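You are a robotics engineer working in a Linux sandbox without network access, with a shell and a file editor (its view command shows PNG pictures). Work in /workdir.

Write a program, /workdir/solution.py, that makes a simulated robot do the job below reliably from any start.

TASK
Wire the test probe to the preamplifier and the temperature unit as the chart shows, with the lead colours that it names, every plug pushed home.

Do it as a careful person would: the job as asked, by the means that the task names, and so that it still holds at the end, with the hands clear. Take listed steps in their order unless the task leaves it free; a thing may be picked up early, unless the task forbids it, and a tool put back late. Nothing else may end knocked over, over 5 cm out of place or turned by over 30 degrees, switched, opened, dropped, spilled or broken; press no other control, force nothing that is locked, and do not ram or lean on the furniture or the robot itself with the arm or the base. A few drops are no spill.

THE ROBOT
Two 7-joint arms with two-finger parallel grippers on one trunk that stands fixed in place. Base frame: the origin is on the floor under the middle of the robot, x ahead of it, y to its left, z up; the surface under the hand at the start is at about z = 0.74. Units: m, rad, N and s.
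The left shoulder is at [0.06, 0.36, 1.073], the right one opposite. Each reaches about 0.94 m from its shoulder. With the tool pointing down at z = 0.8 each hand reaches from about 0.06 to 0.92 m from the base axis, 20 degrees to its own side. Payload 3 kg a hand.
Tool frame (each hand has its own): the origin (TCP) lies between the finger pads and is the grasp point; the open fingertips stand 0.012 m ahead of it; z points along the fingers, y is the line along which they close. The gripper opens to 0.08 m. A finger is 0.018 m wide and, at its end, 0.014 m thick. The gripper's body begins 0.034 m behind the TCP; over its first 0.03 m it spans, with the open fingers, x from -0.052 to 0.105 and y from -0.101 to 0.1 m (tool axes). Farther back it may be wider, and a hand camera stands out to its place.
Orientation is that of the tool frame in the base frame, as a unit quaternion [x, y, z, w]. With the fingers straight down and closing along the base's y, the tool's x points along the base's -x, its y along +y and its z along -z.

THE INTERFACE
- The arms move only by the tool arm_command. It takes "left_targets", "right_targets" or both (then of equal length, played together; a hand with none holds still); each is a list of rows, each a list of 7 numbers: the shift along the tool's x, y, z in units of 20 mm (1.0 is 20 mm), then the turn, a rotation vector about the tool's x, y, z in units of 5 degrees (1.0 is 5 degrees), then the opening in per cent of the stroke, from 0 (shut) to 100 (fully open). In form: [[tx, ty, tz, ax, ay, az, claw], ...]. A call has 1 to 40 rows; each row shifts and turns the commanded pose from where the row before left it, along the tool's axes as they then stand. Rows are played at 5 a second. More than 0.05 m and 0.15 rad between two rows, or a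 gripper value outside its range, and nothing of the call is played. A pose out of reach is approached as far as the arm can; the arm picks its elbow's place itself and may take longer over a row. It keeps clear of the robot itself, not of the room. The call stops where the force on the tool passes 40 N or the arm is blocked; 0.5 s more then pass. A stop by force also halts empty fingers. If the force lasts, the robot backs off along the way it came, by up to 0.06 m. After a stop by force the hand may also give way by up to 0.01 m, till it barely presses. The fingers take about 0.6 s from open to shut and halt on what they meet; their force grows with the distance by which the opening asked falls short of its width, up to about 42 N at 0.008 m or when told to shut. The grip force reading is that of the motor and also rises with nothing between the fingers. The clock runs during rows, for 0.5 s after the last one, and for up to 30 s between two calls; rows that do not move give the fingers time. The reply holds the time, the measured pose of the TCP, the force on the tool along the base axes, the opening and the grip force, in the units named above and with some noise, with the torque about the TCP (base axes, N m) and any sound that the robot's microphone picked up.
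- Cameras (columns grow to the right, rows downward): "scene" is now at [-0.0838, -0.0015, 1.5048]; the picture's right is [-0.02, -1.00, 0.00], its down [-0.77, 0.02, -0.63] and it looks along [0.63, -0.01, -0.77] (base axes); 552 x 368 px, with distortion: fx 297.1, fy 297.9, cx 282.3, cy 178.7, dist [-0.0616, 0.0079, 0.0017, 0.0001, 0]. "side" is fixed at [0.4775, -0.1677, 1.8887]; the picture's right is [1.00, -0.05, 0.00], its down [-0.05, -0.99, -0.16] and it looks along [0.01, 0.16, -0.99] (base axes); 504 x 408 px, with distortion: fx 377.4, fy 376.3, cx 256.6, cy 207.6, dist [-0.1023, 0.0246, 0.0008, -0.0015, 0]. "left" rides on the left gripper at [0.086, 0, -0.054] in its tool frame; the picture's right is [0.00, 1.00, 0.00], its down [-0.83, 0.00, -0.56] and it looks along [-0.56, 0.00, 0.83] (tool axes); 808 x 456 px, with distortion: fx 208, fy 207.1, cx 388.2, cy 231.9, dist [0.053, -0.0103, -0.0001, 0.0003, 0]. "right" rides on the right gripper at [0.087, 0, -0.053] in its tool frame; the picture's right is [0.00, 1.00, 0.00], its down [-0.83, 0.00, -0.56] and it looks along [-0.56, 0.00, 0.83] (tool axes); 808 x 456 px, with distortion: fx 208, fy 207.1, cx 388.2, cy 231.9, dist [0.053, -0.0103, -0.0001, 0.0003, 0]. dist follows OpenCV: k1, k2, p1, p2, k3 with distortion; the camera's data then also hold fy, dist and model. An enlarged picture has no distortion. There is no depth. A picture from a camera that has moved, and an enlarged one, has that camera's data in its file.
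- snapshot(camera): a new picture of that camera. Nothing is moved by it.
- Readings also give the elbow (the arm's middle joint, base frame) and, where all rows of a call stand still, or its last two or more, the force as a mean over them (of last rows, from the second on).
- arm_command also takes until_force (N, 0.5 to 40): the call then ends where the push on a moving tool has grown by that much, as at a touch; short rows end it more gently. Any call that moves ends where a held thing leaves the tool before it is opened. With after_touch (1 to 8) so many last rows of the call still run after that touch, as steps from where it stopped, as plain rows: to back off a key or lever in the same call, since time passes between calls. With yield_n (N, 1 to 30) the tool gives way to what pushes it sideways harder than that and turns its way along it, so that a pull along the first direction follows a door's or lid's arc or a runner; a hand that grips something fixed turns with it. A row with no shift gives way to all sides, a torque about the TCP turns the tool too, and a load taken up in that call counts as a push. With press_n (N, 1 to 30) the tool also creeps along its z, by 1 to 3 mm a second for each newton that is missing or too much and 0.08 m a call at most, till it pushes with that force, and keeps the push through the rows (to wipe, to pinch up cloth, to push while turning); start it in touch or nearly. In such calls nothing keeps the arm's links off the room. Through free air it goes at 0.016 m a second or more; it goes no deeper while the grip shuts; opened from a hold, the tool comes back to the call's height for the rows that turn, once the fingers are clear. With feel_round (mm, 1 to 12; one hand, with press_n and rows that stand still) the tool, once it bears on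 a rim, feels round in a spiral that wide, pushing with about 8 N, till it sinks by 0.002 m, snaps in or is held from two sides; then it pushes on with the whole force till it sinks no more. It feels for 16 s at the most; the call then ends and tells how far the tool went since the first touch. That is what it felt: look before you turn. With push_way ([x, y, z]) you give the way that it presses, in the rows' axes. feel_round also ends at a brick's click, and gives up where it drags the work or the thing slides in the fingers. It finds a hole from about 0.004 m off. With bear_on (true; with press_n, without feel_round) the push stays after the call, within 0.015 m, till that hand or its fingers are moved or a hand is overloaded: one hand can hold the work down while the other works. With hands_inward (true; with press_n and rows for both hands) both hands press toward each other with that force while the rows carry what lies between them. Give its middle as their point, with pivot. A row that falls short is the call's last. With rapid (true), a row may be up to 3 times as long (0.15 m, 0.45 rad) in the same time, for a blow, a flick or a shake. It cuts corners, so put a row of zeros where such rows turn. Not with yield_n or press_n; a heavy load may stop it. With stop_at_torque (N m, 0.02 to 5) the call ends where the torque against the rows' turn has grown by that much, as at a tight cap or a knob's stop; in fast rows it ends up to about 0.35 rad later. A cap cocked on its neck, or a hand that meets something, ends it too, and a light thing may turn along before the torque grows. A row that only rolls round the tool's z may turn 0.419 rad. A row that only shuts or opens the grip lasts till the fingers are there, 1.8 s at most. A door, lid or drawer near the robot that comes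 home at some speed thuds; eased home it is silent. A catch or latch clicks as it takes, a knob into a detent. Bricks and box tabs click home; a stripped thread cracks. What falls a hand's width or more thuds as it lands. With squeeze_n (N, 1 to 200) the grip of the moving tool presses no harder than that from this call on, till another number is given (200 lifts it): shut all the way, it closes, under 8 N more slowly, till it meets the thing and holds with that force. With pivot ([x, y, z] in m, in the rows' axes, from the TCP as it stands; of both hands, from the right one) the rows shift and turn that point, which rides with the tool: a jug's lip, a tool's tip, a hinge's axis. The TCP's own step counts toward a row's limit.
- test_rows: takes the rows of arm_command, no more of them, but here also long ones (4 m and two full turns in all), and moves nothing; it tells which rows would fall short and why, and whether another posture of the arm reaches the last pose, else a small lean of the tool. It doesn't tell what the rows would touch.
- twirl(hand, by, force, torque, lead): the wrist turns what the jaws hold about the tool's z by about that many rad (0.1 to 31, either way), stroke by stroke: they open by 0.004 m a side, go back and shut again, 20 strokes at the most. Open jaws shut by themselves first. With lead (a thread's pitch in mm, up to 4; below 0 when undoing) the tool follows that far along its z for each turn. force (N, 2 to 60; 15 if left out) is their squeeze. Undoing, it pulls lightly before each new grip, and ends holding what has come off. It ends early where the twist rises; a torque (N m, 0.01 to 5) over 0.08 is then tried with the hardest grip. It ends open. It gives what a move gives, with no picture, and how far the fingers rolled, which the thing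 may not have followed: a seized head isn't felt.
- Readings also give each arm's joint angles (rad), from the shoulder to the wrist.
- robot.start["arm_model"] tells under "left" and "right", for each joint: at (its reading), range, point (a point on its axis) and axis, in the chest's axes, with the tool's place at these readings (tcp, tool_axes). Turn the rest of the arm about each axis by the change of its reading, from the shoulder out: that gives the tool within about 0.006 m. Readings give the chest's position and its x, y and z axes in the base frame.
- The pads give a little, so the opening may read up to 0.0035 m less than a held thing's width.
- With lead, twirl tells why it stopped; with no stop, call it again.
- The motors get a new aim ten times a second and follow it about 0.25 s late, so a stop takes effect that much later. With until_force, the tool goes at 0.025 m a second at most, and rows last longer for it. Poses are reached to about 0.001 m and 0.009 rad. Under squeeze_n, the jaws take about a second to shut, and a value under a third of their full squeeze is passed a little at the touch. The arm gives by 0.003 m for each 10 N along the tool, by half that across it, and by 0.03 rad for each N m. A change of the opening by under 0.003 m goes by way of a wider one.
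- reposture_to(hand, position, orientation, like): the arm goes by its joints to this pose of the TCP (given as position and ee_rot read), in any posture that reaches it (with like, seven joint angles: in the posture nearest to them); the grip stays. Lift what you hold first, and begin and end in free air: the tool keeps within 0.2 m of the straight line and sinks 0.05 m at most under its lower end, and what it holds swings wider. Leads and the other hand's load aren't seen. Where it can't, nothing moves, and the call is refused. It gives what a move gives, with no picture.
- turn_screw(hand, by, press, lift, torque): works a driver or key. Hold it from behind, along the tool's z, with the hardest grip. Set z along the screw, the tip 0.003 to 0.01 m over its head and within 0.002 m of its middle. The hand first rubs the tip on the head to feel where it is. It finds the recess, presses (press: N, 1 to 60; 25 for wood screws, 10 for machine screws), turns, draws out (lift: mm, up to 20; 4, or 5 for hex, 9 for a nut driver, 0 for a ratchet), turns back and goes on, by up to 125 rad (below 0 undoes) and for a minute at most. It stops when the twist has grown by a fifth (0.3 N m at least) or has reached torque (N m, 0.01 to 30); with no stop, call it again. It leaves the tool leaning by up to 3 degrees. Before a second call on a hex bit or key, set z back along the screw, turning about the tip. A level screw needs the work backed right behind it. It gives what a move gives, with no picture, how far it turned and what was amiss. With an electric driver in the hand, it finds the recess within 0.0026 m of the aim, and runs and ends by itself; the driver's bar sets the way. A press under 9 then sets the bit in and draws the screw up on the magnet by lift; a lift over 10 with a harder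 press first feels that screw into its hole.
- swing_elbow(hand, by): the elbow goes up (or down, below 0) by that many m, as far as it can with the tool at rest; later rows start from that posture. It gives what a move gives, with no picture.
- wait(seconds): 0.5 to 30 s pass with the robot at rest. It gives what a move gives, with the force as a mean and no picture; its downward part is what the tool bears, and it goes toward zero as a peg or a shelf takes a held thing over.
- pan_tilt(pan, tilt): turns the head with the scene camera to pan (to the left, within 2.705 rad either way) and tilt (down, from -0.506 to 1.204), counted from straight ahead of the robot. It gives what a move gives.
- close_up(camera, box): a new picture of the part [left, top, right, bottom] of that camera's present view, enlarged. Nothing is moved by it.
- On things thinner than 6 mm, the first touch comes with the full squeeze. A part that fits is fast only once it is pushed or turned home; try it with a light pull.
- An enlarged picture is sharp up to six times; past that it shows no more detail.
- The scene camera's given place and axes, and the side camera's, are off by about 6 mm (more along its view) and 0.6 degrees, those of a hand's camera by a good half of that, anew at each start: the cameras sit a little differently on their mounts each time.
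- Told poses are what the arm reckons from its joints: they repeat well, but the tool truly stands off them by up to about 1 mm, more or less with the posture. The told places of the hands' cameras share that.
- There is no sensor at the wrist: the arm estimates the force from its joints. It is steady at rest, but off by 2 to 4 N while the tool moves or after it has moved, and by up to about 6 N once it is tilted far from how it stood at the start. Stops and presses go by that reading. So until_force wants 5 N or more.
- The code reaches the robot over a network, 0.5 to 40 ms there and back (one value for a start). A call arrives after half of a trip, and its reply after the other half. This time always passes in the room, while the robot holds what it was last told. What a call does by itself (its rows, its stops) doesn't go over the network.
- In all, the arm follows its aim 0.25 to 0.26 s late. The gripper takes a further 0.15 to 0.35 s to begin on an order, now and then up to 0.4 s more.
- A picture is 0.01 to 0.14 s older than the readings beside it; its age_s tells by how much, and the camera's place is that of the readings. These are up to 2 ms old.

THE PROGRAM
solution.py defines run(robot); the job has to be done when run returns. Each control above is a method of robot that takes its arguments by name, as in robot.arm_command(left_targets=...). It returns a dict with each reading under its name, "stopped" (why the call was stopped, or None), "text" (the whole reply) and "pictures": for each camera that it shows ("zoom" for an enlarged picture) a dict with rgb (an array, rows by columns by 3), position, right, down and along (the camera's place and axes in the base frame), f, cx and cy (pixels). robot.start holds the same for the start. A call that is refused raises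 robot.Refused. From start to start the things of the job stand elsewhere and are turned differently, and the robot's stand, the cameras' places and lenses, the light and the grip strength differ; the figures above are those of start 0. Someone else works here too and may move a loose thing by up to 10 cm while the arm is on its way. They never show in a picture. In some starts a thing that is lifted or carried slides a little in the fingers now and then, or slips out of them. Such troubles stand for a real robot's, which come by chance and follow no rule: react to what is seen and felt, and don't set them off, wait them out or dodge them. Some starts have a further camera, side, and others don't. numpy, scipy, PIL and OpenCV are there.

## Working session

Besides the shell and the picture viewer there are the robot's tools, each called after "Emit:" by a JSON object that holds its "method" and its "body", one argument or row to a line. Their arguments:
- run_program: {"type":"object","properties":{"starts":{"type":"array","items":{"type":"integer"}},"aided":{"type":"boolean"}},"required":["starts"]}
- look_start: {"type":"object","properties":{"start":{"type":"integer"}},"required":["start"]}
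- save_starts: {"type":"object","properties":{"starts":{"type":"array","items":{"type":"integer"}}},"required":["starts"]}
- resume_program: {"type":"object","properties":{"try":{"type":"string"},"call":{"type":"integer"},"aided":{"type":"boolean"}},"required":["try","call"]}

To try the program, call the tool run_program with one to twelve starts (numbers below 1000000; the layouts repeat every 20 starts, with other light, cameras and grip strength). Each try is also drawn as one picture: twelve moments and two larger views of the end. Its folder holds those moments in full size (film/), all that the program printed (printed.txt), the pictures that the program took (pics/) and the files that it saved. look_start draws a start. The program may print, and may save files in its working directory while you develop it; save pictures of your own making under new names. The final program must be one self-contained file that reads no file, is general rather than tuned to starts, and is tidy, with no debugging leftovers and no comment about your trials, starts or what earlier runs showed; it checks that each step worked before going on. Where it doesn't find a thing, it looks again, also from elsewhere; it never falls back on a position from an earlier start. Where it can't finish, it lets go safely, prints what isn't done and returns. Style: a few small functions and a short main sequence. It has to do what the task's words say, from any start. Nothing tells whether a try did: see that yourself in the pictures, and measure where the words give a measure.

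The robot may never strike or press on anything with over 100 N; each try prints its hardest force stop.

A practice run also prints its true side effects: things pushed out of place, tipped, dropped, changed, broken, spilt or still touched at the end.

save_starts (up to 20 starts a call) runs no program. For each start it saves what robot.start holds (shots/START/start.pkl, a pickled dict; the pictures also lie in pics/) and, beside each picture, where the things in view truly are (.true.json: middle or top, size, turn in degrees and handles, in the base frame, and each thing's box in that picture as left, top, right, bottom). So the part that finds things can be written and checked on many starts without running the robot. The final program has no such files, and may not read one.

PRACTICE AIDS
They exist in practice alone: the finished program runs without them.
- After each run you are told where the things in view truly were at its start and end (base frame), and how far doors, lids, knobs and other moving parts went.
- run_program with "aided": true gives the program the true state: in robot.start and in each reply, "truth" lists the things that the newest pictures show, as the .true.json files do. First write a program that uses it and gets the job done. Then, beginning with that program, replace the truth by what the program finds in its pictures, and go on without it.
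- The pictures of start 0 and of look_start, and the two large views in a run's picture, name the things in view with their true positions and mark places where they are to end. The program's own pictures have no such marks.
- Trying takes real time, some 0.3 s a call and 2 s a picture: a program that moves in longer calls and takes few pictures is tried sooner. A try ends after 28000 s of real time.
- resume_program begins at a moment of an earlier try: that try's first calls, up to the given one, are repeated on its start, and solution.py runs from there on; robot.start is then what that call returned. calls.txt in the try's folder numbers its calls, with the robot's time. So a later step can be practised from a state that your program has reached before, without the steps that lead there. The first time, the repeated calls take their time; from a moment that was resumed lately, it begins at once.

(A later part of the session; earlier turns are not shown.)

Emit:
{"method": "run_program", "body": {
  "starts": [101,103,107,110,112,113,114,115,116,117,118,119],
  "aided": true
}}

```text
start 101: the program ran to its end; ended at 1106 s after 669 calls; force stops 0; side effects: none; picture: runs/036_start101/film.png
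truly, at the start (base frame, m): blue lead middle [0.326, 0.208, 0.744]; blue plug middle [0.454, 0.278, 0.748], turned -88.0 degrees; blue plug middle [0.458, 0.148, 0.748], turned -88.0 degrees; red lead middle [0.371, 0.117, 0.743]; red plug middle [0.501, 0.183, 0.748], turned -90.0 degrees; red plug middle [0.501, 0.05, 0.748], turned -90.0 degrees; yellow lead middle [0.412, -0.161, 0.744]; yellow plug middle [0.476, -0.029, 0.748], turned -54.0 degrees; yellow plug middle [0.554, -0.136, 0.748], turned -54.0 degrees; green lead middle [0.409, -0.252, 0.743]; green plug middle [0.537, -0.183, 0.748], turned -88.0 degrees; green plug middle [0.54, -0.315, 0.748], turned -89.0 degrees; temperature unit middle [0.692, -0.233, 0.793], turned -104.0 degrees; test probe middle [0.705, 0.015, 0.88], turned -90.0 degrees; preamplifier middle [0.707, 0.286, 0.793], turned -89.0 degrees
truly, at the end (base frame, m): blue lead middle [0.499, 0.138, 0.761]; blue plug middle [0.62, 0.04, 0.785], turned 90.0 degrees; blue plug middle [0.617, 0.259, 0.785], turned -89.0 degrees; red lead middle [0.507, -0.104, 0.761]; red plug middle [0.613, -0.178, 0.785], turned -104.0 degrees; red plug middle [0.62, -0.06, 0.785], turned -90.0 degrees; yellow lead middle [0.516, 0.143, 0.77]; yellow plug middle [0.616, 0.309, 0.784], turned 92.0 degrees; yellow plug middle [0.62, -0.01, 0.785], turned -91.0 degrees; green lead middle [0.492, 0.151, 0.761]; green plug middle [0.618, 0.209, 0.785], turned -89.0 degrees; green plug middle [0.62, 0.09, 0.785], turned -90.0 degrees; preamplifier middle [0.707, 0.286, 0.793], turned -89.0 degrees
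wired 13 moves 4 snags

start 103: the program ran to its end; ended at 1270 s after 775 calls; force stops 0; side effects: none; picture: runs/036_start103/film.png
truly, at the start (base frame, m): blue lead middle [0.341, 0.323, 0.743]; blue plug middle [0.436, 0.433, 0.748], turned -68.0 degrees; blue plug middle [0.486, 0.311, 0.748], turned -68.0 degrees; red lead middle [0.301, 0.009, 0.743]; red plug middle [0.406, 0.112, 0.748], turned -73.0 degrees; red plug middle [0.443, -0.014, 0.748], turned -75.0 degrees; yellow lead middle [0.401, -0.001, 0.744]; yellow plug middle [0.517, 0.086, 0.748], turned -81.0 degrees; yellow plug middle [0.54, -0.044, 0.748], turned -80.0 degrees; green lead middle [0.324, -0.237, 0.743]; green plug middle [0.412, -0.121, 0.748], turned -64.0 degrees; green plug middle [0.47, -0.24, 0.748], turned -64.0 degrees; temperature unit middle [0.658, -0.146, 0.793], turned -89.0 degrees; preamplifier middle [0.651, 0.335, 0.793], turned -88.0 degrees; test probe middle [0.658, 0.083, 0.88], turned -89.0 degrees; wiring chart middle [0.846, 0.325, 0.903], turned -90.0 degrees
truly, at the end (base frame, m): blue lead middle [0.448, 0.193, 0.754]; blue plug middle [0.572, 0.107, 0.784], turned 94.0 degrees; blue plug middle [0.561, 0.308, 0.785], turned -88.0 degrees; red lead middle [0.445, -0.047, 0.758]; red plug middle [0.574, 0.007, 0.785], turned -90.0 degrees; red plug middle [0.567, -0.113, 0.785], turned -89.0 degrees; yellow lead middle [0.459, 0.203, 0.759]; yellow plug middle [0.56, 0.357, 0.784], turned -87.0 degrees; yellow plug middle [0.573, 0.057, 0.784], turned -91.0 degrees; green lead middle [0.441, 0.195, 0.761]; green plug middle [0.563, 0.258, 0.785], turned -88.0 degrees; green plug middle [0.572, 0.157, 0.786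], turned -90.0 degrees; preamplifier middle [0.651, 0.335, 0.793], turned -88.0 degrees
wired 17 moves 7 snags

start 107: the program ran to its end; ended at 1239 s after 743 calls; force stops 0; side effects: none; picture: runs/036_start107/film.png
truly, at the start (base frame, m): blue lead middle [0.306, 0.261, 0.744]; blue plug middle [0.399, 0.374, 0.748], turned -67.0 degrees; blue plug middle [0.451, 0.252, 0.748], turned -64.0 degrees; red lead middle [0.391, 0.152, 0.743]; red plug middle [0.526, 0.2, 0.748], turned -100.0 degrees; red plug middle [0.512, 0.069, 0.748], turned -95.0 degrees; yellow lead middle [0.359, -0.031, 0.743]; yellow plug middle [0.495, 0.021, 0.748], turned -96.0 degrees; yellow plug middle [0.481, -0.111, 0.748], turned -96.0 degrees; green lead middle [0.37, -0.231, 0.743]; green plug middle [0.515, -0.218, 0.748], turned -112.0 degrees; green plug middle [0.466, -0.341, 0.748], turned -112.0 degrees; preamplifier middle [0.662, 0.265, 0.793], turned -93.0 degrees; temperature unit middle [0.659, -0.219, 0.793], turned -108.0 degrees; test probe middle [0.664, 0.015, 0.88], turned -87.0 degrees; wiring chart middle [0.849, 0.29, 0.903], turned -90.0 degrees
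truly, at the end (base frame, m): blue lead middle [0.455, 0.144, 0.757]; blue plug middle [0.57, 0.244, 0.785], turned -92.0 degrees; blue plug middle [0.579, 0.037, 0.785], turned -87.0 degrees; red lead middle [0.461, -0.094, 0.776]; red plug middle [0.584, -0.158, 0.785], turned -108.0 degrees; red plug middle [0.583, -0.063, 0.785], turned 93.0 degrees; yellow lead middle [0.476, 0.13, 0.756]; yellow plug middle [0.573, 0.294, 0.785], turned -92.0 degrees; yellow plug middle [0.581, -0.013, 0.784], turned -88.0 degrees; green lead middle [0.45, 0.142, 0.78]; green plug middle [0.576, 0.087, 0.784], turned -88.0 degrees; green plug middle [0.568, 0.194, 0.785], turned 86.0 degrees; preamplifier middle [0.662, 0.265, 0.793], turned -93.0 degrees; temperature unit middle [0.659, -0.219, 0.793], turned -108.0 degrees
wired 14 moves 4 snags

start 110: the program ran to its end; ended at 1351 s after 748 calls; force stops 0; side effects: none; picture: runs/036_start110/film.png
truly, at the start (base frame, m): blue lead middle [0.27, 0.158, 0.741]; blue plug middle [0.415, 0.154, 0.748], turned -118.0 degrees; blue plug middle [0.353, 0.038, 0.748], turned -118.0 degrees; red lead middle [0.329, -0.016, 0.743]; red plug middle [0.444, 0.073, 0.748], turned -79.0 degrees; red plug middle [0.469, -0.056, 0.748], turned -79.0 degrees; yellow lead middle [0.356, -0.155, 0.743]; yellow plug middle [0.492, -0.106, 0.748], turned -97.0 degrees; yellow plug middle [0.476, -0.237, 0.748], turned -97.0 degrees; green lead middle [0.423, -0.386, 0.743]; green plug middle [0.558, -0.333, 0.748], turned -96.0 degrees; green plug middle [0.545, -0.465, 0.748], turned -96.0 degrees; wiring chart middle [0.848, 0.177, 0.903], turned -91.0 degrees; preamplifier middle [0.639, 0.166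, 0.793], turned -90.0 degrees; temperature unit middle [0.737, -0.305, 0.793], turned -100.0 degrees; test probe middle [0.655, -0.085, 0.88], turned -90.0 degrees
truly, at the end (base frame, m): blue lead middle [0.44, 0.021, 0.768]; blue plug middle [0.57, -0.059, 0.785], turned -90.0 degrees; blue plug middle [0.549, 0.14, 0.785], turned 92.0 degrees; red lead middle [0.491, -0.229, 0.773]; red plug middle [0.654, -0.255, 0.784], turned 83.0 degrees; red plug middle [0.57, -0.16, 0.785], turned -89.0 degrees; yellow lead middle [0.453, 0.042, 0.789]; yellow plug middle [0.569, -0.109, 0.786], turned -90.0 degrees; yellow plug middle [0.548, 0.19, 0.785], turned 91.0 degrees; green lead middle [0.432, 0.037, 0.761]; green plug middle [0.549, 0.09, 0.784], turned -89.0 degrees; green plug middle [0.57, -0.009, 0.785], turned -90.0 degrees
wired 14 moves 3 snags

start 112: the program ran to its end; ended at 917 s after 565 calls; force stops 0; side effects: none; picture: runs/036_start112/film.png
truly, at the start (base frame, m): blue lead middle [0.435, 0.377, 0.742]; blue plug middle [0.576, 0.41, 0.748], turned -103.0 degrees; blue plug middle [0.546, 0.283, 0.748], turned -103.0 degrees; red lead middle [0.484, 0.193, 0.743]; red plug middle [0.623, 0.237, 0.748], turned -99.0 degrees; red plug middle [0.601, 0.107, 0.748], turned -99.0 degrees; yellow lead middle [0.494, -0.062, 0.743]; yellow plug middle [0.605, 0.029, 0.748], turned -83.0 degrees; yellow plug middle [0.636, -0.1, 0.748], turned -77.0 degrees; green lead middle [0.445, -0.072, 0.743]; green plug middle [0.581, -0.029, 0.748], turned -97.0 degrees; green plug middle [0.567, -0.146, 0.748], turned -95.0 degrees; temperature unit middle [0.789, -0.161, 0.793], turned -87.0 degrees; preamplifier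 middle [0.792, 0.307, 0.793], turned -85.0 degrees; test probe middle [0.789, 0.052, 0.88], turned -87.0 degrees
truly, at the end (base frame, m): blue lead middle [0.583, 0.158, 0.768]; blue plug middle [0.703, 0.073, 0.785], turned 94.0 degrees; blue plug middle [0.705, 0.274, 0.785], turned -85.0 degrees; red lead middle [0.585, -0.071, 0.769]; red plug middle [0.697, -0.131, 0.785], turned 93.0 degrees; red plug middle [0.707, -0.027, 0.785], turned -87.0 degrees; yellow lead middle [0.593, 0.166, 0.792]; yellow plug middle [0.7, 0.324, 0.785], turned -85.0 degrees; yellow plug middle [0.705, 0.023, 0.785], turned -88.0 degrees; green lead middle [0.587, 0.158, 0.779]; green plug middle [0.709, 0.225, 0.785], turned -86.0 degrees; green plug middle [0.7, 0.123, 0.784], turned -71.0 degrees
wired 10 moves 2 snags

start 113: the program ran to its end; ended at 918 s after 591 calls; force stops 0; side effects: none; picture: runs/036_start113/film.png
truly, at the start (base frame, m): blue lead middle [0.433, 0.291, 0.743]; blue plug middle [0.563, 0.357, 0.748], turned -90.0 degrees; blue plug middle [0.562, 0.225, 0.748], turned -90.0 degrees; red lead middle [0.474, 0.007, 0.743]; red plug middle [0.618, 0.026, 0.748], turned -109.0 degrees; red plug middle [0.574, -0.099, 0.748], turned -109.0 degrees; yellow lead middle [0.422, -0.07, 0.744]; yellow plug middle [0.562, -0.028, 0.748], turned -98.0 degrees; yellow plug middle [0.539, -0.157, 0.748], turned -101.0 degrees; green lead middle [0.481, -0.296, 0.743]; green plug middle [0.619, -0.251, 0.748], turned -99.0 degrees; green plug middle [0.599, -0.381, 0.748], turned -99.0 degrees; preamplifier middle [0.76, 0.208, 0.793], turned -90.0 degrees; wiring chart middle [0.948, 0.256, 0.903], turned -90.0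 degrees; test probe middle [0.763, -0.032, 0.88], turned -87.0 degrees; temperature unit middle [0.792, -0.245, 0.793], turned -87.0 degrees
truly, at the end (base frame, m): blue lead middle [0.552, 0.072, 0.769]; blue plug middle [0.677, -0.012, 0.784], turned 95.0 degrees; blue plug middle [0.67, 0.183, 0.785], turned -90.0 degrees; red lead middle [0.565, -0.168, 0.757]; red plug middle [0.682, -0.111, 0.785], turned -87.0 degrees; red plug middle [0.7, -0.215, 0.785], turned -87.0 degrees; yellow lead middle [0.568, 0.086, 0.758]; yellow plug middle [0.67, 0.233, 0.785], turned -90.0 degrees; yellow plug middle [0.68, -0.061, 0.785], turned -88.0 degrees; green lead middle [0.544, 0.072, 0.772]; green plug middle [0.675, 0.038, 0.785], turned 93.0 degrees; green plug middle [0.67, 0.133, 0.784], turned -90.0 degrees
wired 10 moves 2 snags

start 114: the program ran to its end; ended at 1064 s after 644 calls; force stops 0; side effects: none; picture: runs/036_start114/film.png
truly, at the start (base frame, m): blue lead middle [0.372, 0.184, 0.743]; blue plug middle [0.5, 0.254, 0.748], turned -88.0 degrees; blue plug middle [0.504, 0.122, 0.748], turned -88.0 degrees; red lead middle [0.394, 0.029, 0.743]; red plug middle [0.54, 0.022, 0.748], turned -119.0 degrees; red plug middle [0.475, -0.093, 0.748], turned -119.0 degrees; yellow lead middle [0.421, -0.184, 0.743]; yellow plug middle [0.554, -0.124, 0.748], turned -93.0 degrees; yellow plug middle [0.547, -0.256, 0.748], turned -93.0 degrees; green lead middle [0.454, -0.389, 0.743]; green plug middle [0.597, -0.362, 0.748], turned -106.0 degrees; green plug middle [0.561, -0.489, 0.748], turned -106.0 degrees; preamplifier middle [0.696, 0.12, 0.793], turned -87.0 degrees; temperature unit middle [0.722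, -0.349, 0.793], turned -91.0 degrees; test probe middle [0.677, -0.139, 0.88], turned -90.0 degrees; wiring chart middle [0.899, 0.14, 0.903], turned -90.0 degrees
truly, at the end (base frame, m): blue lead middle [0.48, -0.014, 0.759]; blue plug middle [0.607, 0.09, 0.785], turned -87.0 degrees; blue plug middle [0.597, -0.117, 0.785], turned -89.0 degrees; red lead middle [0.49, -0.275, 0.758]; red plug middle [0.599, -0.217, 0.785], turned -89.0 degrees; red plug middle [0.632, -0.312, 0.785], turned -91.0 degrees; yellow lead middle [0.494, -0.017, 0.764]; yellow plug middle [0.604, 0.14, 0.785], turned -87.0 degrees; yellow plug middle [0.598, -0.167, 0.785], turned -89.0 degrees; green lead middle [0.477, -0.016, 0.757]; green plug middle [0.61, 0.04, 0.785], turned -87.0 degrees; green plug middle [0.596, -0.067, 0.784], turned -88.0 degrees; temperature unit middle [0.722, -0.349, 0.793], turned -91.0 degrees
wired 11 moves 3 snags

start 115: the program ran to its end; ended at 1276 s after 730 calls; force stops 5, the hardest at 40 N; side effects: none; picture: runs/036_start115/film.png
truly, at the start (base frame, m): blue lead middle [0.311, 0.163, 0.743]; blue plug middle [0.452, 0.199, 0.748], turned -102.0 degrees; blue plug middle [0.424, 0.071, 0.748], turned -102.0 degrees; red lead middle [0.366, -0.013, 0.743]; red plug middle [0.497, 0.051, 0.748], turned -91.0 degrees; red plug middle [0.495, -0.081, 0.748], turned -91.0 degrees; yellow lead middle [0.344, -0.228, 0.743]; yellow plug middle [0.468, -0.151, 0.748], turned -85.0 degrees; yellow plug middle [0.479, -0.283, 0.748], turned -85.0 degrees; green lead middle [0.318, -0.478, 0.743]; green plug middle [0.391, -0.352, 0.748], turned -57.0 degrees; green plug middle [0.463, -0.463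, 0.748], turned -57.0 degrees; preamplifier middle [0.64, 0.103, 0.793], turned -92.0 degrees; wiring chart middle [0.834, 0.151, 0.903], turned -90.0 degrees; test probe middle [0.643, -0.141, 0.88], turned -86.0 degrees; temperature unit middle [0.673, -0.383, 0.793], turned -126.0 degrees
truly, at the end (base frame, m): blue lead middle [0.436, -0.037, 0.763]; blue plug middle [0.562, -0.126, 0.785], turned 96.0 degrees; blue plug middle [0.549, 0.081, 0.785], turned 88.0 degrees; red lead middle [0.477, -0.293, 0.759]; red plug middle [0.572, -0.225, 0.785], turned -85.0 degrees; red plug middle [0.626, -0.334, 0.785], turned -111.0 degrees; yellow lead middle [0.457, -0.021, 0.76]; yellow plug middle [0.567, -0.175, 0.785], turned -84.0 degrees; yellow plug middle [0.55, 0.131, 0.785], turned 89.0 degrees; green lead middle [0.426, -0.032, 0.758]; green plug middle [0.546, 0.031, 0.785], turned -92.0 degrees; green plug middle [0.556, -0.076, 0.785], turned -84.0 degrees; temperature unit middle [0.697, -0.4, 0.793], turned -112.0 degrees
wired 12 moves 3 snags

start 116: the program ran to its end; ended at 1410 s after 964 calls; force stops 0; side effects: coax red a on the floor; coax red b on the floor; picture: runs/036_start116/film.png
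truly, at the start (base frame, m): blue lead middle [0.507, 0.13, 0.743]; blue plug middle [0.607, 0.236, 0.748], turned -70.0 degrees; blue plug middle [0.652, 0.112, 0.748], turned -70.0 degrees; red lead middle [0.495, -0.024, 0.744]; red plug middle [0.632, 0.022, 0.748], turned -98.0 degrees; red plug middle [0.614, -0.108, 0.748], turned -101.0 degrees; yellow lead middle [0.492, -0.109, 0.743]; yellow plug middle [0.631, -0.063, 0.748], turned -99.0 degrees; yellow plug middle [0.61, -0.194, 0.748], turned -99.0 degrees; green lead middle [0.49, -0.466, 0.743]; green plug middle [0.564, -0.341, 0.748], turned -58.0 degrees; green plug middle [0.635, -0.452, 0.748], turned -58.0 degrees; preamplifier middle [0.786, 0.123, 0.793], turned -88.0 degrees; test probe middle [0.797, -0.13, 0.88], turned -92.0 degrees
truly, at the end (base frame, m): blue lead middle [0.583, 0.002, 0.77]; blue plug middle [0.713, -0.102, 0.784], turned -92.0 degrees; blue plug middle [0.695, 0.095, 0.785], turned 92.0 degrees; red lead middle [0.381, -0.193, 0.004]; red plug middle [0.19, -0.187, 0.008], turned 74.0 degrees; red plug middle [0.42, -0.027, 0.009], turned 19.0 degrees; yellow lead middle [0.596, -0.008, 0.758]; yellow plug middle [0.695, 0.145, 0.785], turned -88.0 degrees; yellow plug middle [0.711, -0.152, 0.785], turned -92.0 degrees; green lead middle [0.595, -0.017, 0.762]; green plug middle [0.714, -0.052, 0.785], turned -92.0 degrees; green plug middle [0.698, 0.045, 0.785], turned -87.0 degrees
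Not done: these leads are not wired: red

start 117: the program ran to its end; ended at 1061 s after 650 calls; force stops 0; side effects: none; picture: runs/036_start117/film.png
truly, at the start (base frame, m): blue lead middle [0.372, 0.27, 0.743]; blue plug middle [0.502, 0.335, 0.748], turned -90.0 degrees; blue plug middle [0.502, 0.204, 0.748], turned -90.0 degrees; red lead middle [0.403, -0.012, 0.743]; red plug middle [0.486, 0.111, 0.748], turned -53.0 degrees; red plug middle [0.542, 0.004, 0.748], turned -59.0 degrees; yellow lead middle [0.397, -0.071, 0.746]; yellow plug middle [0.538, -0.064, 0.748], turned -112.0 degrees; yellow plug middle [0.497, -0.178, 0.748], turned -117.0 degrees; green lead middle [0.385, -0.21, 0.743]; green plug middle [0.503, -0.13, 0.748], turned -87.0 degrees; green plug middle [0.524, -0.262, 0.748], turned -85.0 degrees; preamplifier middle [0.691, 0.215, 0.793], turned -90.0 degrees; test probe middle [0.706, -0.03, 0.88], turned -92.0 degrees; wiring chart middle [0.894, 0.237, 0.903], turned -91.0 degrees; temperature unit middle [0.698, -0.257, 0.793], turned -92.0 degrees
truly, at the end (base frame, m): blue lead middle [0.488, 0.093, 0.76]; blue plug middle [0.601, 0.19, 0.785], turned -90.0 degrees; blue plug middle [0.622, -0.002, 0.785], turned -93.0 degrees; red lead middle [0.487, -0.152, 0.76]; red plug middle [0.618, -0.102, 0.785], turned -92.0 degrees; red plug middle [0.61, -0.218, 0.785], turned -92.0 degrees; yellow lead middle [0.5, 0.094, 0.765]; yellow plug middle [0.62, -0.052, 0.784], turned 87.0 degrees; yellow plug middle [0.601, 0.24, 0.784], turned -90.0 degrees; green lead middle [0.487, 0.092, 0.758]; green plug middle [0.601, 0.14, 0.785], turned -90.0 degrees; green plug middle [0.624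, 0.048, 0.785], turned -91.0 degrees; temperature unit middle [0.698, -0.257, 0.793], turned -92.0 degrees
wired 12 moves 3 snags

start 118: the program ran to its end; ended at 1129 s after 676 calls; force stops 0; side effects: none; picture: runs/036_start118/film.png
truly, at the start (base frame, m): blue lead middle [0.358, 0.134, 0.743]; blue plug middle [0.469, 0.228, 0.748], turned -77.0 degrees; blue plug middle [0.499, 0.1, 0.748], turned -77.0 degrees; red lead middle [0.347, -0.106, 0.743]; red plug middle [0.476, -0.039, 0.748], turned -89.0 degrees; red plug middle [0.477, -0.171, 0.748], turned -89.0 degrees; yellow lead middle [0.39, -0.175, 0.744]; yellow plug middle [0.527, -0.124, 0.748], turned -98.0 degrees; yellow plug middle [0.51, -0.256, 0.748], turned -97.0 degrees; green lead middle [0.33, -0.358, 0.742]; green plug middle [0.438, -0.261, 0.748], turned -75.0 degrees; green plug middle [0.472, -0.387, 0.748], turned -75.0 degrees; preamplifier middle [0.689, 0.136, 0.793], turned -86.0 degrees; temperature unit middle [0.73, -0.383, 0.793], turned -114.0 degrees; test probe middle [0.693, -0.125, 0.88], turned -82.0 degrees; wiring chart middle [0.897, 0.141, 0.903], turned -91.0 degrees
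truly, at the end (base frame, m): blue lead middle [0.484, -0.016, 0.758]; blue plug middle [0.601, 0.104, 0.784], turned -85.0 degrees; blue plug middle [0.605, -0.113, 0.785], turned -82.0 degrees; red lead middle [0.518, -0.273, 0.759]; red plug middle [0.62, -0.211, 0.785], turned -82.0 degrees; red plug middle [0.662, -0.314, 0.785], turned -113.0 degrees; yellow lead middle [0.502, -0.012, 0.759]; yellow plug middle [0.597, 0.154, 0.785], turned -84.0 degrees; yellow plug middle [0.612, -0.162, 0.785], turned -84.0 degrees; green lead middle [0.475, -0.007, 0.759]; green plug middle [0.605, 0.054, 0.785], turned -86.0 degrees; green plug middle [0.598, -0.063, 0.785], turned -81.0 degrees; temperature unit middle [0.73, -0.383, 0.793], turned -114.0 degrees
wired 14 moves 6 snags

start 119: the program ran to its end; ended at 1098 s after 630 calls; force stops 0; side effects: none; picture: runs/036_start119/film.png
truly, at the start (base frame, m): blue lead middle [0.398, 0.218, 0.743]; blue plug middle [0.542, 0.205, 0.748], turned -122.0 degrees; blue plug middle [0.473, 0.093, 0.748], turned -122.0 degrees; red lead middle [0.464, -0.009, 0.744]; red plug middle [0.575, 0.074, 0.748], turned -83.0 degrees; red plug middle [0.609, -0.052, 0.748], turned -81.0 degrees; yellow lead middle [0.494, -0.143, 0.745]; yellow plug middle [0.633, -0.147, 0.748], turned -121.0 degrees; yellow plug middle [0.578, -0.269, 0.748], turned -119.0 degrees; green lead middle [0.478, -0.44, 0.743]; green plug middle [0.575, -0.332, 0.748], turned -69.0 degrees; green plug middle [0.623, -0.455, 0.748], turned -69.0 degrees; temperature unit middle [0.798, -0.382, 0.793], turned -113.0 degrees; test probe middle [0.758, -0.148, 0.88], turned -94.0 degrees; preamplifier middle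 [0.741, 0.111, 0.793], turned -83.0 degrees
truly, at the end (base frame, m): blue lead middle [0.548, -0.029, 0.778]; blue plug middle [0.674, -0.119, 0.784], turned 88.0 degrees; blue plug middle [0.655, 0.075, 0.784], turned -83.0 degrees; red lead middle [0.579, -0.281, 0.763]; red plug middle [0.737, -0.327, 0.785], turned 74.0 degrees; red plug middle [0.669, -0.219, 0.785], turned 87.0 degrees; yellow lead middle [0.55, -0.03, 0.762]; yellow plug middle [0.649, 0.125, 0.785], turned -83.0 degrees; yellow plug middle [0.672, -0.169, 0.785], turned -93.0 degrees; green lead middle [0.543, -0.025, 0.757]; green plug middle [0.661, 0.026, 0.784], turned -84.0 degrees; green plug middle [0.676, -0.069, 0.785], turned -93.0 degrees
wired 11 moves 3 snags
```

```bash
cd /workdir && ls && ls dev | head -80 && wc -l src/*.py && ls -d */ | head -50
```

```text
dev
pics
runs
shots
solution.py
src
start0
v
ba.py
base.py
build.py
cal.pkl
cands.pkl
clut.py
elb.py
f1.py
h1.py
ins.py
land.py
lay.py
layouts.json
m1.py
mont.py
order.py
p1.py
peaks.py
pic.py
pl.sh
pushes.py
rp.py
sh.fn
sights.pkl
sm.sh
sol016.py
sol019.py
sq.sh
src_v1
src_v2
src_v3
src_v4
src_v5
src_v6
src_v7
src_v8
src_v9
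sub.py
surveys.pkl
t1.py
t10.py
t11.py
t12.py
t13.py
t13b.py
t14.py
t15.py
t2.py
t20.py
t21.py
t22.py
t23.py
t24.py
t25.py
t26.py
t27.py
t28.py
t3.py
t30.py
t4.py
t5.py
t6.py
t7.py
t8.py
tail.py
vw.py
x0.py
x1.py
x2.py
x3.py
x4.py
x_drop.py
x_elbow.py
x_land.py
x_nudge.py
x_reseat.py
x_restart.py
x_state.py
  295 src/a_core.py
  199 src/b_boxes.py
   92 src/c_chart.py
  104 src/d_plugs.py
  305 src/e_plan.py
  327 src/f_do.py
 1322 total
dev/
pics/
runs/
shots/
src/
start0/
v/
```

```bash
cd /workdir && cat src/a_core.py src/b_boxes.py
```

```text
"""Wire the test probe to the preamplifier and the temperature unit as the chart shows.

Poses are 4x4 matrices. A hand's pose has x ahead, y to the left and z up when its fingers point
down; a plug's has x along its pin; a socket's and a box's have x pointing into the front face.
Lengths are in metres and angles in degrees.
"""
from contextlib import suppress
from dataclasses import dataclass, field, replace
from itertools import product

import cv2
import numpy as np
from numpy.linalg import inv, norm
from scipy.optimize import least_squares
from scipy.spatial.transform import Rotation

TABLE = 0.74
SOCKET_Z = TABLE + 0.045
BOX_TOP = TABLE + 0.107
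BOX_DEPTH = 0.15
BOX_WIDTH = {4: 0.22, 2: 0.16}            # by the number of sockets
SOCKET_PITCH = {4: 0.05, 2: 0.07}
LABEL_Z, TITLE_Z = 0.0236, 0.0492         # above the sockets
HUES = {"red": 0, "yellow": 48, "green": 135, "blue": 222}
BOOST = {"red": 1.0, "yellow": 0.95, "green": 1.38, "blue": 1.05}   # makes the colours equally strong
RADIUS, REAR, FRONT = 0.008, -0.013, 0.007  # a plug's coloured barrel, counted from the plug's middle
TIP, HOME = 0.025, 0.015                  # from a plug's middle to its tip, and to the face when it is home
PLUG_Z, CABLE_Z = TABLE + RADIUS, TABLE + 0.0022
TILT, LEAST_TILT = 23, 17                 # forward lean of a hand that plugs in; with less it meets the box
HIGH = BOX_TOP + 0.025                    # a hand at this height clears the tops of the boxes
OVERHEAD = TABLE + 0.32                   # and at this height what stands on them
HANGING = TABLE + 0.53                    # a lead held at this height hangs clear of the table
TUG = 9                                   # the most that a lead is pulled with, in newtons
POSTURES = {"left": [-0.2, -0.6, 0.0, 2.6, 0.0, 1.2, -0.2],     # joint angles of the arms at rest: the right
            "right": [-1.1, -0.8, 0.7, 2.5, 0.5, 1.3, -0.7]}    # elbow is tucked in, away from the wall
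TILE, TILE_RES = 0.022, 0.0004            # size and grain of the pieces by which a face is matched


class Snag(Exception):
    """A step did not work out."""


# ---------------------------------------------------------------- geometry

def frame(x=0.0, y=0.0, z=0.0, yaw=0.0, pitch=0.0, roll=0.0):
    """A pose, or a stack of poses if given arrays. Pitch raises the x axis."""
    x, y, z, yaw, pitch, roll = np.broadcast_arrays(x, y, z, yaw, pitch, roll)
    pose = np.zeros(x.shape + (4, 4))
    pose[..., :3, :3] = Rotation.from_euler("ZYX", np.stack([yaw, -pitch, roll], -1), degrees=True).as_matrix()
    pose[..., 3] = np.stack([x, y, z, np.ones(x.shape)], -1)
    return pose


def place(pose, points):
    """Points given in a pose's own axes, in the outer frame."""
    return np.atleast_2d(points) @ np.swapaxes(pose[..., :3, :3], -1, -2) + pose[..., None, :3, 3]


def spot(pose):
    return pose[:3, 3]


def heading(pose):
    return np.degrees(np.arctan2(pose[1, 0], pose[0, 0]))


def slope(pose):
    return np.degrees(np.arcsin(pose[2, 0]))


def raised(pose, height=HIGH):
    return frame(z=height - pose[2, 3]) @ pose


def lattice(xs, ys, zs):
    return np.array(list(product(xs, ys, zs)), float)


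def between(start, end, step, turn):
    """Evenly spaced poses after start up to end, at most step metres and turn radians apart."""
    swing = Rotation.from_matrix(start[:3, :3].T @ end[:3, :3]).as_rotvec()
    count = int(np.ceil(max(norm(spot(end) - spot(start)) / step, norm(swing) / turn, 1)))
    shares = np.arange(1, count + 1)[:, None] / count
    poses = frame(*(spot(start) + shares * (spot(end) - spot(start))).T)
    poses[:, :3, :3] = start[:3, :3] @ Rotation.from_rotvec(shares * swing).as_matrix()
    return list(poses)


def search(score, spread, rounds=14, count=240):
    """Cross-entropy search round zero: the best parameters found, and their score."""
    random = np.random.default_rng(0)
    best, scatter = np.zeros(len(spread)), np.diag(np.square(spread))
    for _ in range(rounds):
        trials = random.multivariate_normal(best, scatter, count)
        steps = trials[np.argsort(-score(trials))[:count // 8]] - best
        best, scatter = best + steps.mean(0), steps.T @ steps / len(steps)
    return best, score(best[None])[0]


# ---------------------------------------------------------------- cameras and hands

def camera_pose(picture):
    pose = frame(*picture["position"])
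    pose[:3, :3] = np.transpose([picture["right"], picture["down"], picture["along"]])
    return pose


class View:
    """A picture and the pose of the camera that took it."""

    def __init__(self, picture, pose, gains=1.0):
        self.rgb = np.float32(picture["rgb"] * gains)
        self.grey = self.rgb.mean(2)
        self.pose, self.tints = pose, {}
        self.lens = np.array([[picture["f"], 0, picture["cx"]], [0, picture["f"], picture["cy"]], [0, 0, 1]])

    def tint(self, colour):
        """How strongly each pixel has a lead's colour, from 0 to 1."""
        if colour not in self.tints:
            chroma = self.rgb @ np.exp(1j * np.radians(np.array([0, 120, 240]) - HUES[colour]))
            strength = np.maximum(chroma.real - np.abs(chroma.imag), 0) / (self.rgb.max(2) + 25)
            self.tints[colour] = np.float32(BOOST[colour] * strength)
        return self.tints[colour]

    def pixels(self, points):
        rays = (points - spot(self.pose)) @ self.pose[:3, :3] @ self.lens.T
        return rays[..., :2] / np.maximum(rays[..., 2:], 1e-3)

    def sample(self, image, points):
        return cv2.remap(image, self.pixels(points).astype(np.float32), None, cv2.INTER_LINEAR,
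                         borderMode=cv2.BORDER_REPLICATE)

    def share(self, colour, poses, xs, ys):
        """The mean tint of a colour on a grid in the x-y plane of each of the poses."""
        return self.sample(self.tint(colour), place(poses, lattice(xs, ys, [0]))).mean(1)

    def flat(self, image, pose, width, height, res):
        """The image redrawn on the y-z plane of a pose, as seen along its x axis."""
        size = 2 * round(width / res / 2) + 1, 2 * round(height / res / 2) + 1
        corner = place(pose, [0, size[0] // 2 * res, size[1] // 2 * res])[0]
        sheet = np.transpose([-res * pose[:3, 1], -res * pose[:3, 2], corner - spot(self.pose)])
        return cv2.warpPerspective(image, self.lens @ self.pose[:3, :3].T @ sheet, size,
                                   flags=cv2.INTER_LINEAR | cv2.WARP_INVERSE_MAP)


class Hand:
    """One arm with its gripper and camera."""
    FLIP = np.array([-1.0, 1.0, -1.0])    # between a hand's axes and the tool's

    def __init__(self, robot, side):
        self.robot, self.side = robot, side
        self.outward = 1 if side == "left" else -1
        self.note(robot.start)
        self.goal, self.opening, self.gains = self.pose, 0.08, 1.0
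        self.mount = inv(self.pose) @ camera_pose(robot.start["pictures"][side])

    @property
    def empty(self):
        return self.opening > 0 or self.width < 0.0015

    def note(self, reply):
        self.pose = frame(*reply[self.side + "_position"])
        self.pose[:3, :3] = Rotation.from_quat(reply[self.side + "_ee_rot"]).as_matrix() * self.FLIP
        self.force = np.array(reply[self.side + "_wrist_force"])
        self.width = reply[self.side + "_gripper_width"]
        self.heard = str(reply.get("heard", ""))
        self.joints = reply[self.side + "_joint angles"]
        self.stopped = reply["stopped"]

    def order(self, control, **arguments):
        try:
            return getattr(self.robot, control)(**arguments)
        except self.robot.Refused as refusal:
            raise Snag(f"the {self.side} arm refused ({refusal})") from None

    def rows(self, poses):
        rows = []
        for start, end in zip([self.goal, *poses], poses):
            step = inv(start) @ end
            turn = Rotation.from_matrix(step[:3, :3]).as_rotvec(degrees=True)
            rows.append([*(spot(step) * self.FLIP / 0.02), *(turn * self.FLIP / 5), self.opening / 0.0008])
        return {self.side + "_targets": np.round(rows, 6).tolist()}

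    def play(self, poses, **options):
        """One row for each pose. Tells whether the arm stopped early."""
        for first in range(0, len(poses), 40):
            self.note(self.order("arm_command", **self.rows(poses[first:first + 40]), **options))
            self.goal = self.pose if self.stopped else poses[first:first + 40][-1]
            #D log_reply(self, DEV['reply'])
            if self.stopped:
                break
        return bool(self.stopped)

    def check_arrival(self):
        miss = norm(spot(self.pose) - spot(self.goal))
        if miss > 0.002:
            self.goal = self.pose
        if self.stopped or miss > 0.01:
            raise Snag(f"the {self.side} arm did not arrive ({self.stopped or 'out of reach'})")

    def go(self, *stations, step=0.04, **options):
        """Move straight from station to station."""
        poses = [self.goal]
        for station in stations:
            poses += between(poses[-1], station, step, 0.13)
        self.play(poses[1:], **options)
        self.check_arrival()

    def carry(self, *stations):
        """Move slowly with a lead in the fingers, giving up where it is lost and going back where it pulls."""
        for station in stations:
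            start, rest = self.goal, self.force
            for _ in range(2):
                if not self.play(between(self.goal, station, 0.04, 0.13), until_force=TUG) or self.empty:
                    break
                if norm(self.force - rest) > 2.5:
                    self.play(between(self.goal, start, 0.04, 0.13), until_force=15)
                    raise Snag("the lead is caught")
            self.check_arrival()

    def reposture(self, pose):
        """Go to a pose by the joints, in the posture nearest to the arm's one at rest."""
        turn = Rotation.from_matrix(pose[:3, :3] * self.FLIP).as_quat()
        self.note(self.order("reposture_to", hand=self.side, position=spot(pose).tolist(), orientation=turn.tolist(),
                             like=POSTURES[self.side]))
        #D log('REPOSTURE', pp(self.pose), np.round(self.joints, 1).tolist())
        self.goal = self.pose
        self.go(pose)

    def travel(self, pose):
        """Move through free air, changing the arm's posture if the straight way is out of reach."""
        if not self.empty:
            self.carry(pose)
        elif self.reaches(pose):
            self.go(pose)
        else:
            self.reposture(pose)

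    def settle(self, pose):
        """Correct what the arm's readings say is missing to a pose that it has just been sent to."""
        self.go(pose @ inv(self.pose) @ self.goal)

    def set_fingers(self, opening):
        self.opening = opening
        self.play([self.goal] * 3)

    def reaches(self, *stations):
        return not any("fall short" in key for key in self.order("test_rows", **self.rows(stations)))

    def look(self, points):
        """An enlarged picture that covers the points."""
        pose, wide = self.pose @ self.mount, self.robot.start["pictures"][self.side]
        size = np.array(wide["rgb"].shape[1::-1])
        pixels = np.clip(View(wide, pose).pixels(points), 0, size)
        half = np.maximum(np.ptp(pixels, axis=0) / 2, size / 12)
        middle = np.clip((pixels.min(0) + pixels.max(0)) / 2, half, size - half)
        box = [int(round(edge)) for edge in (*(middle - half), *(middle + half))]
        return View(self.order("close_up", camera=self.side, box=box)["pictures"]["zoom"], pose, self.gains)


def pad_edges(width):
    """Points on the outline of the dark finger pads as the hand's camera sees it, and the ways outward."""
    points, ways = [], []
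    for side, share in product((-1, 1), np.linspace(0, 1, 8)):
        across = side * (width / 2 + 0.003 + 0.004 * share)
        points += [(-0.009, side * (width / 2 + 0.0091), 0.005 - 0.012 * share), (-0.009, across, -0.0092),
                   (0.009, across, 0.0058)]
        ways += [(0, side, 0), (0, 0, -1), (0, 0, 1)]
    return np.array(points), np.array(ways)


def calibrate(hand):
    """Learn how the camera really sits from the finger pads, and its colour cast from the table behind them."""
    hand.opening = 0.04
    hand.travel(frame(0.34, 0.28 * hand.outward, 1.1, pitch=-25))
    view = hand.look(place(hand.pose, lattice([-0.009], [-0.045, 0.045], [-0.026, 0.03])))
    points, ways = pad_edges(hand.width)
    light = np.sqrt(np.minimum(cv2.GaussianBlur(view.grey, (0, 0), 1.5), np.median(view.grey)))

    def shifts(trials):
        return hand.mount @ frame(*trials.T) @ inv(hand.mount)

    def contrast(trials):
        seen = hand.pose @ inv(shifts(trials))
        return sum(view.sample(light, place(seen, points + gap * ways))
                   - view.sample(light, place(seen, points - gap * ways))
                   for gap in (0.0003, 0.001, 0.002, 0.004)).mean(1)

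    best, score = search(contrast, [0.004, 0.004, 0.005, 0.3], rounds=20, count=1200)
    #D log('calibrate', hand.side, best * [1000, 1000, 1000, 1], score)
    if score > 4:
        hand.mount = hand.mount @ frame(*best)
    white = np.median(view.rgb, axis=(0, 1))
    hand.gains = white.mean() / white


# ---------------------------------------------------------------- boxes and sockets

@dataclass(eq=False)
class Box:
    pose: np.ndarray                      # the middle of the row of sockets
    count: int
    face: np.ndarray = None               # picture of the front, from just under the sockets to its top
    nudges: int = 0

    @property
    def offsets(self):
        return SOCKET_PITCH[self.count] * ((self.count - 1) / 2 - np.arange(self.count))

    def corners(self, margin):
        half = BOX_WIDTH[self.count] / 2 + margin
        return place(self.pose, lattice([0], [-half, half], [-0.015 - margin, 0.06 + margin]))

    def cut(self, y, z, width, height):
        row, column = np.array(self.face.shape) // 2 - [round((z - LABEL_Z) / TILE_RES), round(y / TILE_RES)]
        across, up = round(width / TILE_RES / 2), round(height / TILE_RES / 2)
        return self.face[row - up:row + up + 1, column - across:column + across + 1]

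    def tiles(self):
        """The sockets and the pieces of print on the face, as (y, z, picture)."""
        places = [(y + aside, LABEL_Z) for y in self.offsets for aside in (-0.008, 0.008)]
        places += [(y, 0) for y in self.offsets] + [(y, TITLE_Z) for y in np.arange(-0.06, 0.061, 0.02)]
        places = np.round(np.array(places) / TILE_RES) * TILE_RES
        return [(y, z, self.cut(y, z, TILE, TILE)) for y, z in places]


@dataclass(eq=False)
class Socket:
    box: Box
    offset: float
    colour: str                           # of the lead that belongs in it
    wired: bool = False                   # a plug is in it
    snapped: bool = False                 # and was heard to snap home

    @property
    def pose(self):
        return self.box.pose @ frame(y=self.offset)


def radii(res):
    steps = np.arange(-round(TILE / res / 2), round(TILE / res / 2) + 1) * res
    return np.hypot(*np.meshgrid(steps, steps))


def socket_tile(res):
    """What a socket looks like: a dark hole in a light ring with a dark outline."""
    shade = np.select([radii(res) < 0.0034, radii(res) < 0.0093], [0, 1], 0.3)
    return cv2.GaussianBlur(shade.astype(np.float32), (0, 0), 0.0006 / res)


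def match_tile(image, tile, res):
    """Likeness of the tile's round middle to each place in the image."""
    mask = (radii(res) < 0.0102).astype(np.float32)
    likeness = cv2.matchTemplate(image - image.mean(), tile - tile.mean(), cv2.TM_CCOEFF_NORMED, mask=mask)
    return np.where(np.abs(likeness) <= 1, likeness, 0)


def find_sockets(view, res=0.0008):
    """Floor-plan places at which the view shows a socket, as (likeness, x, y)."""
    found, tile = [], socket_tile(res)
    grey = cv2.GaussianBlur(view.grey, (0, 0), 0.7)
    for yaw, reach in product((-25, 0, 25), np.arange(0.14, 0.54, 0.0015)):
        pose = frame(*spot(view.pose)[:2], SOCKET_Z, yaw) @ frame(reach)
        likeness = match_tile(view.flat(grey, pose, 0.7, TILE, res), tile, res)[0]
        for column in np.flatnonzero(likeness > 0.7):
            found.append((likeness[column], *place(pose, [0, (len(likeness) // 2 - column) * res, 0])[0, :2]))
    return found


def group_sockets(found):
    """Boxes, from left to right, wherever sockets stand in an evenly spaced row."""
    sockets, boxes = [], []
    for _, *point in sorted(found, reverse=True):
        if all(norm(point - other) > 0.03 for other in sockets):
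            sockets.append(np.array(point))
    for count in sorted(SOCKET_PITCH, reverse=True):
        for left, right in product(sockets, sockets):
            across = left - right
            row = np.linspace(left, right, count)
            if (across[1] > 0.6 * norm(across) and abs(norm(across) / (count - 1) / SOCKET_PITCH[count] - 1) < 0.1
                    and all(norm(sockets - point, axis=1).min() < 0.008 for point in row)
                    and all(norm(row.mean(0) - spot(box.pose)[:2]) > 0.16 for box in boxes)):
                boxes.append(Box(frame(*row.mean(0), SOCKET_Z, np.degrees(np.arctan2(-across[0], across[1]))), count))
    return sorted(boxes, key=lambda box: -box.pose[1, 3])


def align(view, pose, tiles, least):
    """The pose at which a face with these tiles (y, z, picture) is seen, or None if too few of them fit."""
    for reach in (0.012, 0.003):
        points, seen = [], []
        for y, z, tile in tiles:
            patch = view.flat(view.grey, pose @ frame(0, y, z), TILE + 2 * reach, TILE + 2 * reach, TILE_RES)
            likeness = match_tile(patch, tile, TILE_RES)
            _, best, _, peak = cv2.minMaxLoc(likeness)
            if best > 0.7:
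                points.append((0, y, z))
                seen.append((0, *((y, z) + (len(likeness) // 2 - np.array(peak)) * TILE_RES)))
        if len(points) < least:
            return None
        seen = view.pixels(place(pose, seen))
        millimetre = view.lens[0, 0] / norm(spot(pose) - spot(view.pose)) / 1000

        def misses(change):
            moved = pose @ frame(*change)
            return np.append((view.pixels(place(moved, points)) - seen) / millimetre, (moved[2, 3] - SOCKET_Z) * 200)

        fit = least_squares(misses, np.zeros(4), loss="soft_l1", f_scale=0.3, x_scale=[1, 1, 1, 1000])
        pose = pose @ frame(*fit.x)
    #D log('align', len(tiles), len(points), np.sum(norm(fit.fun[:-1].reshape(-1, 2), axis=1) < 1), 'rms', fit.fun[:-1].std(), pp(pose))
    return pose if np.sum(norm(fit.fun[:-1].reshape(-1, 2), axis=1) < 1) >= least else None


def nearer_hand(hands, pose):
    return hands[int(pose[1, 3] < 0)]


def park(*hands):
    """Take empty hands out of the way, and unwind their arms."""
    for hand in hands:
        pose = frame(0.42, 0.43 * hand.outward, 1.1)
        if hand.goal[2, 3] < BOX_TOP:
            hand.go(raised(hand.goal))
        hand.opening = 0.08
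        if not np.allclose(hand.goal, pose):
            hand.travel(pose)
        if not np.allclose(hand.joints, POSTURES[hand.side], atol=0.6):
            hand.reposture(pose)


def before(pose):
    """Where a hand stands to see the face round a socket or of a box."""
    return pose @ frame(-0.075, 0, 0.118, pitch=TILT)


def study_face(hands, box, aside=0.0):
    """Look at a box from the front, to learn its exact pose and keep a picture of its face."""
    hand = nearer_hand(hands, box.pose)
    hand.travel(before(box.pose @ frame(y=aside)))
    view = hand.look(box.corners(0.02))
    park(hand)
    pose = align(view, box.pose, [(y, 0, socket_tile(TILE_RES)) for y in box.offsets], box.count)
    if pose is not None:
        box.pose = pose
        box.face = view.flat(view.grey, pose @ frame(z=LABEL_Z), BOX_WIDTH[box.count], 0.076, TILE_RES)
    return pose is not None


def find_boxes(hands):
    """The three boxes, looked for from one place after another."""
    boxes = []
    for x, y in ((0.47, 0.18), (0.52, 0.3), (0.52, 0.05), (0.45, 0.38)):
        found = []
        for hand in hands:
            hand.travel(frame(x, y * hand.outward, 0.98, pitch=18))
            ahead = lattice([x + 0.06, x + 0.38], hand.pose[1, 3] + [-0.27, 0.27], [0.76, 0.81])
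            found += find_sockets(hand.look(ahead))
            park(hand)
        for box in group_sockets(found):
            #D log('group', box.count, pp(box.pose))
            if all(norm(spot(box.pose) - spot(other.pose)) > 0.15 for other in boxes) and study_face(hands, box):
                boxes.append(box)
        if len(boxes) == 3:
            return sorted(boxes, key=lambda box: -box.pose[1, 3])
    raise Snag("the three boxes were not found")


def rediscover(view, box, res=0.0016):
    """Where within a hand's breadth of its last place the view shows the face of a box that was moved."""
    face = cv2.resize(box.face, None, fx=TILE_RES / res, fy=TILE_RES / res, interpolation=cv2.INTER_AREA)
    grey, found = cv2.GaussianBlur(view.grey, (0, 0), 1.2), []
    for yaw, ahead in product(range(-30, 31, 6), np.arange(-0.12, 0.121, 0.003)):
        pose = box.pose @ frame(ahead, yaw=yaw)
        strip = view.flat(grey, pose @ frame(z=LABEL_Z), BOX_WIDTH[box.count] + 0.26, (len(face) + 2) * res, res)
        likeness = cv2.matchTemplate(strip, face, cv2.TM_CCOEFF_NORMED).max(0)
        found.append((likeness.max(), pose @ frame(y=(len(likeness) / 2 - np.argmax(likeness)) * res)))
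    return max(found, key=lambda one: one[0])[1]


def check_box(hand, box, offset=0.0):
    """Go in front of a box and measure its pose anew, following it if it was moved. Gives the view."""
    for _ in range(3):
        hand.travel(before(box.pose @ frame(y=offset)))
        view = hand.look(box.corners(0.02))
        pose = align(view, box.pose, box.tiles(), 5)
        if pose is not None:
            box.pose = pose
            return view
        hand.travel(frame(-0.04, 0, 0.04) @ hand.goal)
        view = hand.look(box.corners(0.12))
        pose = align(view, rediscover(view, box), box.tiles(), 5)
        #D log('REDISCOVER', pose is not None and pp(pose))
        box.pose = box.pose if pose is None else pose
    raise Snag("a box was lost from sight")
```

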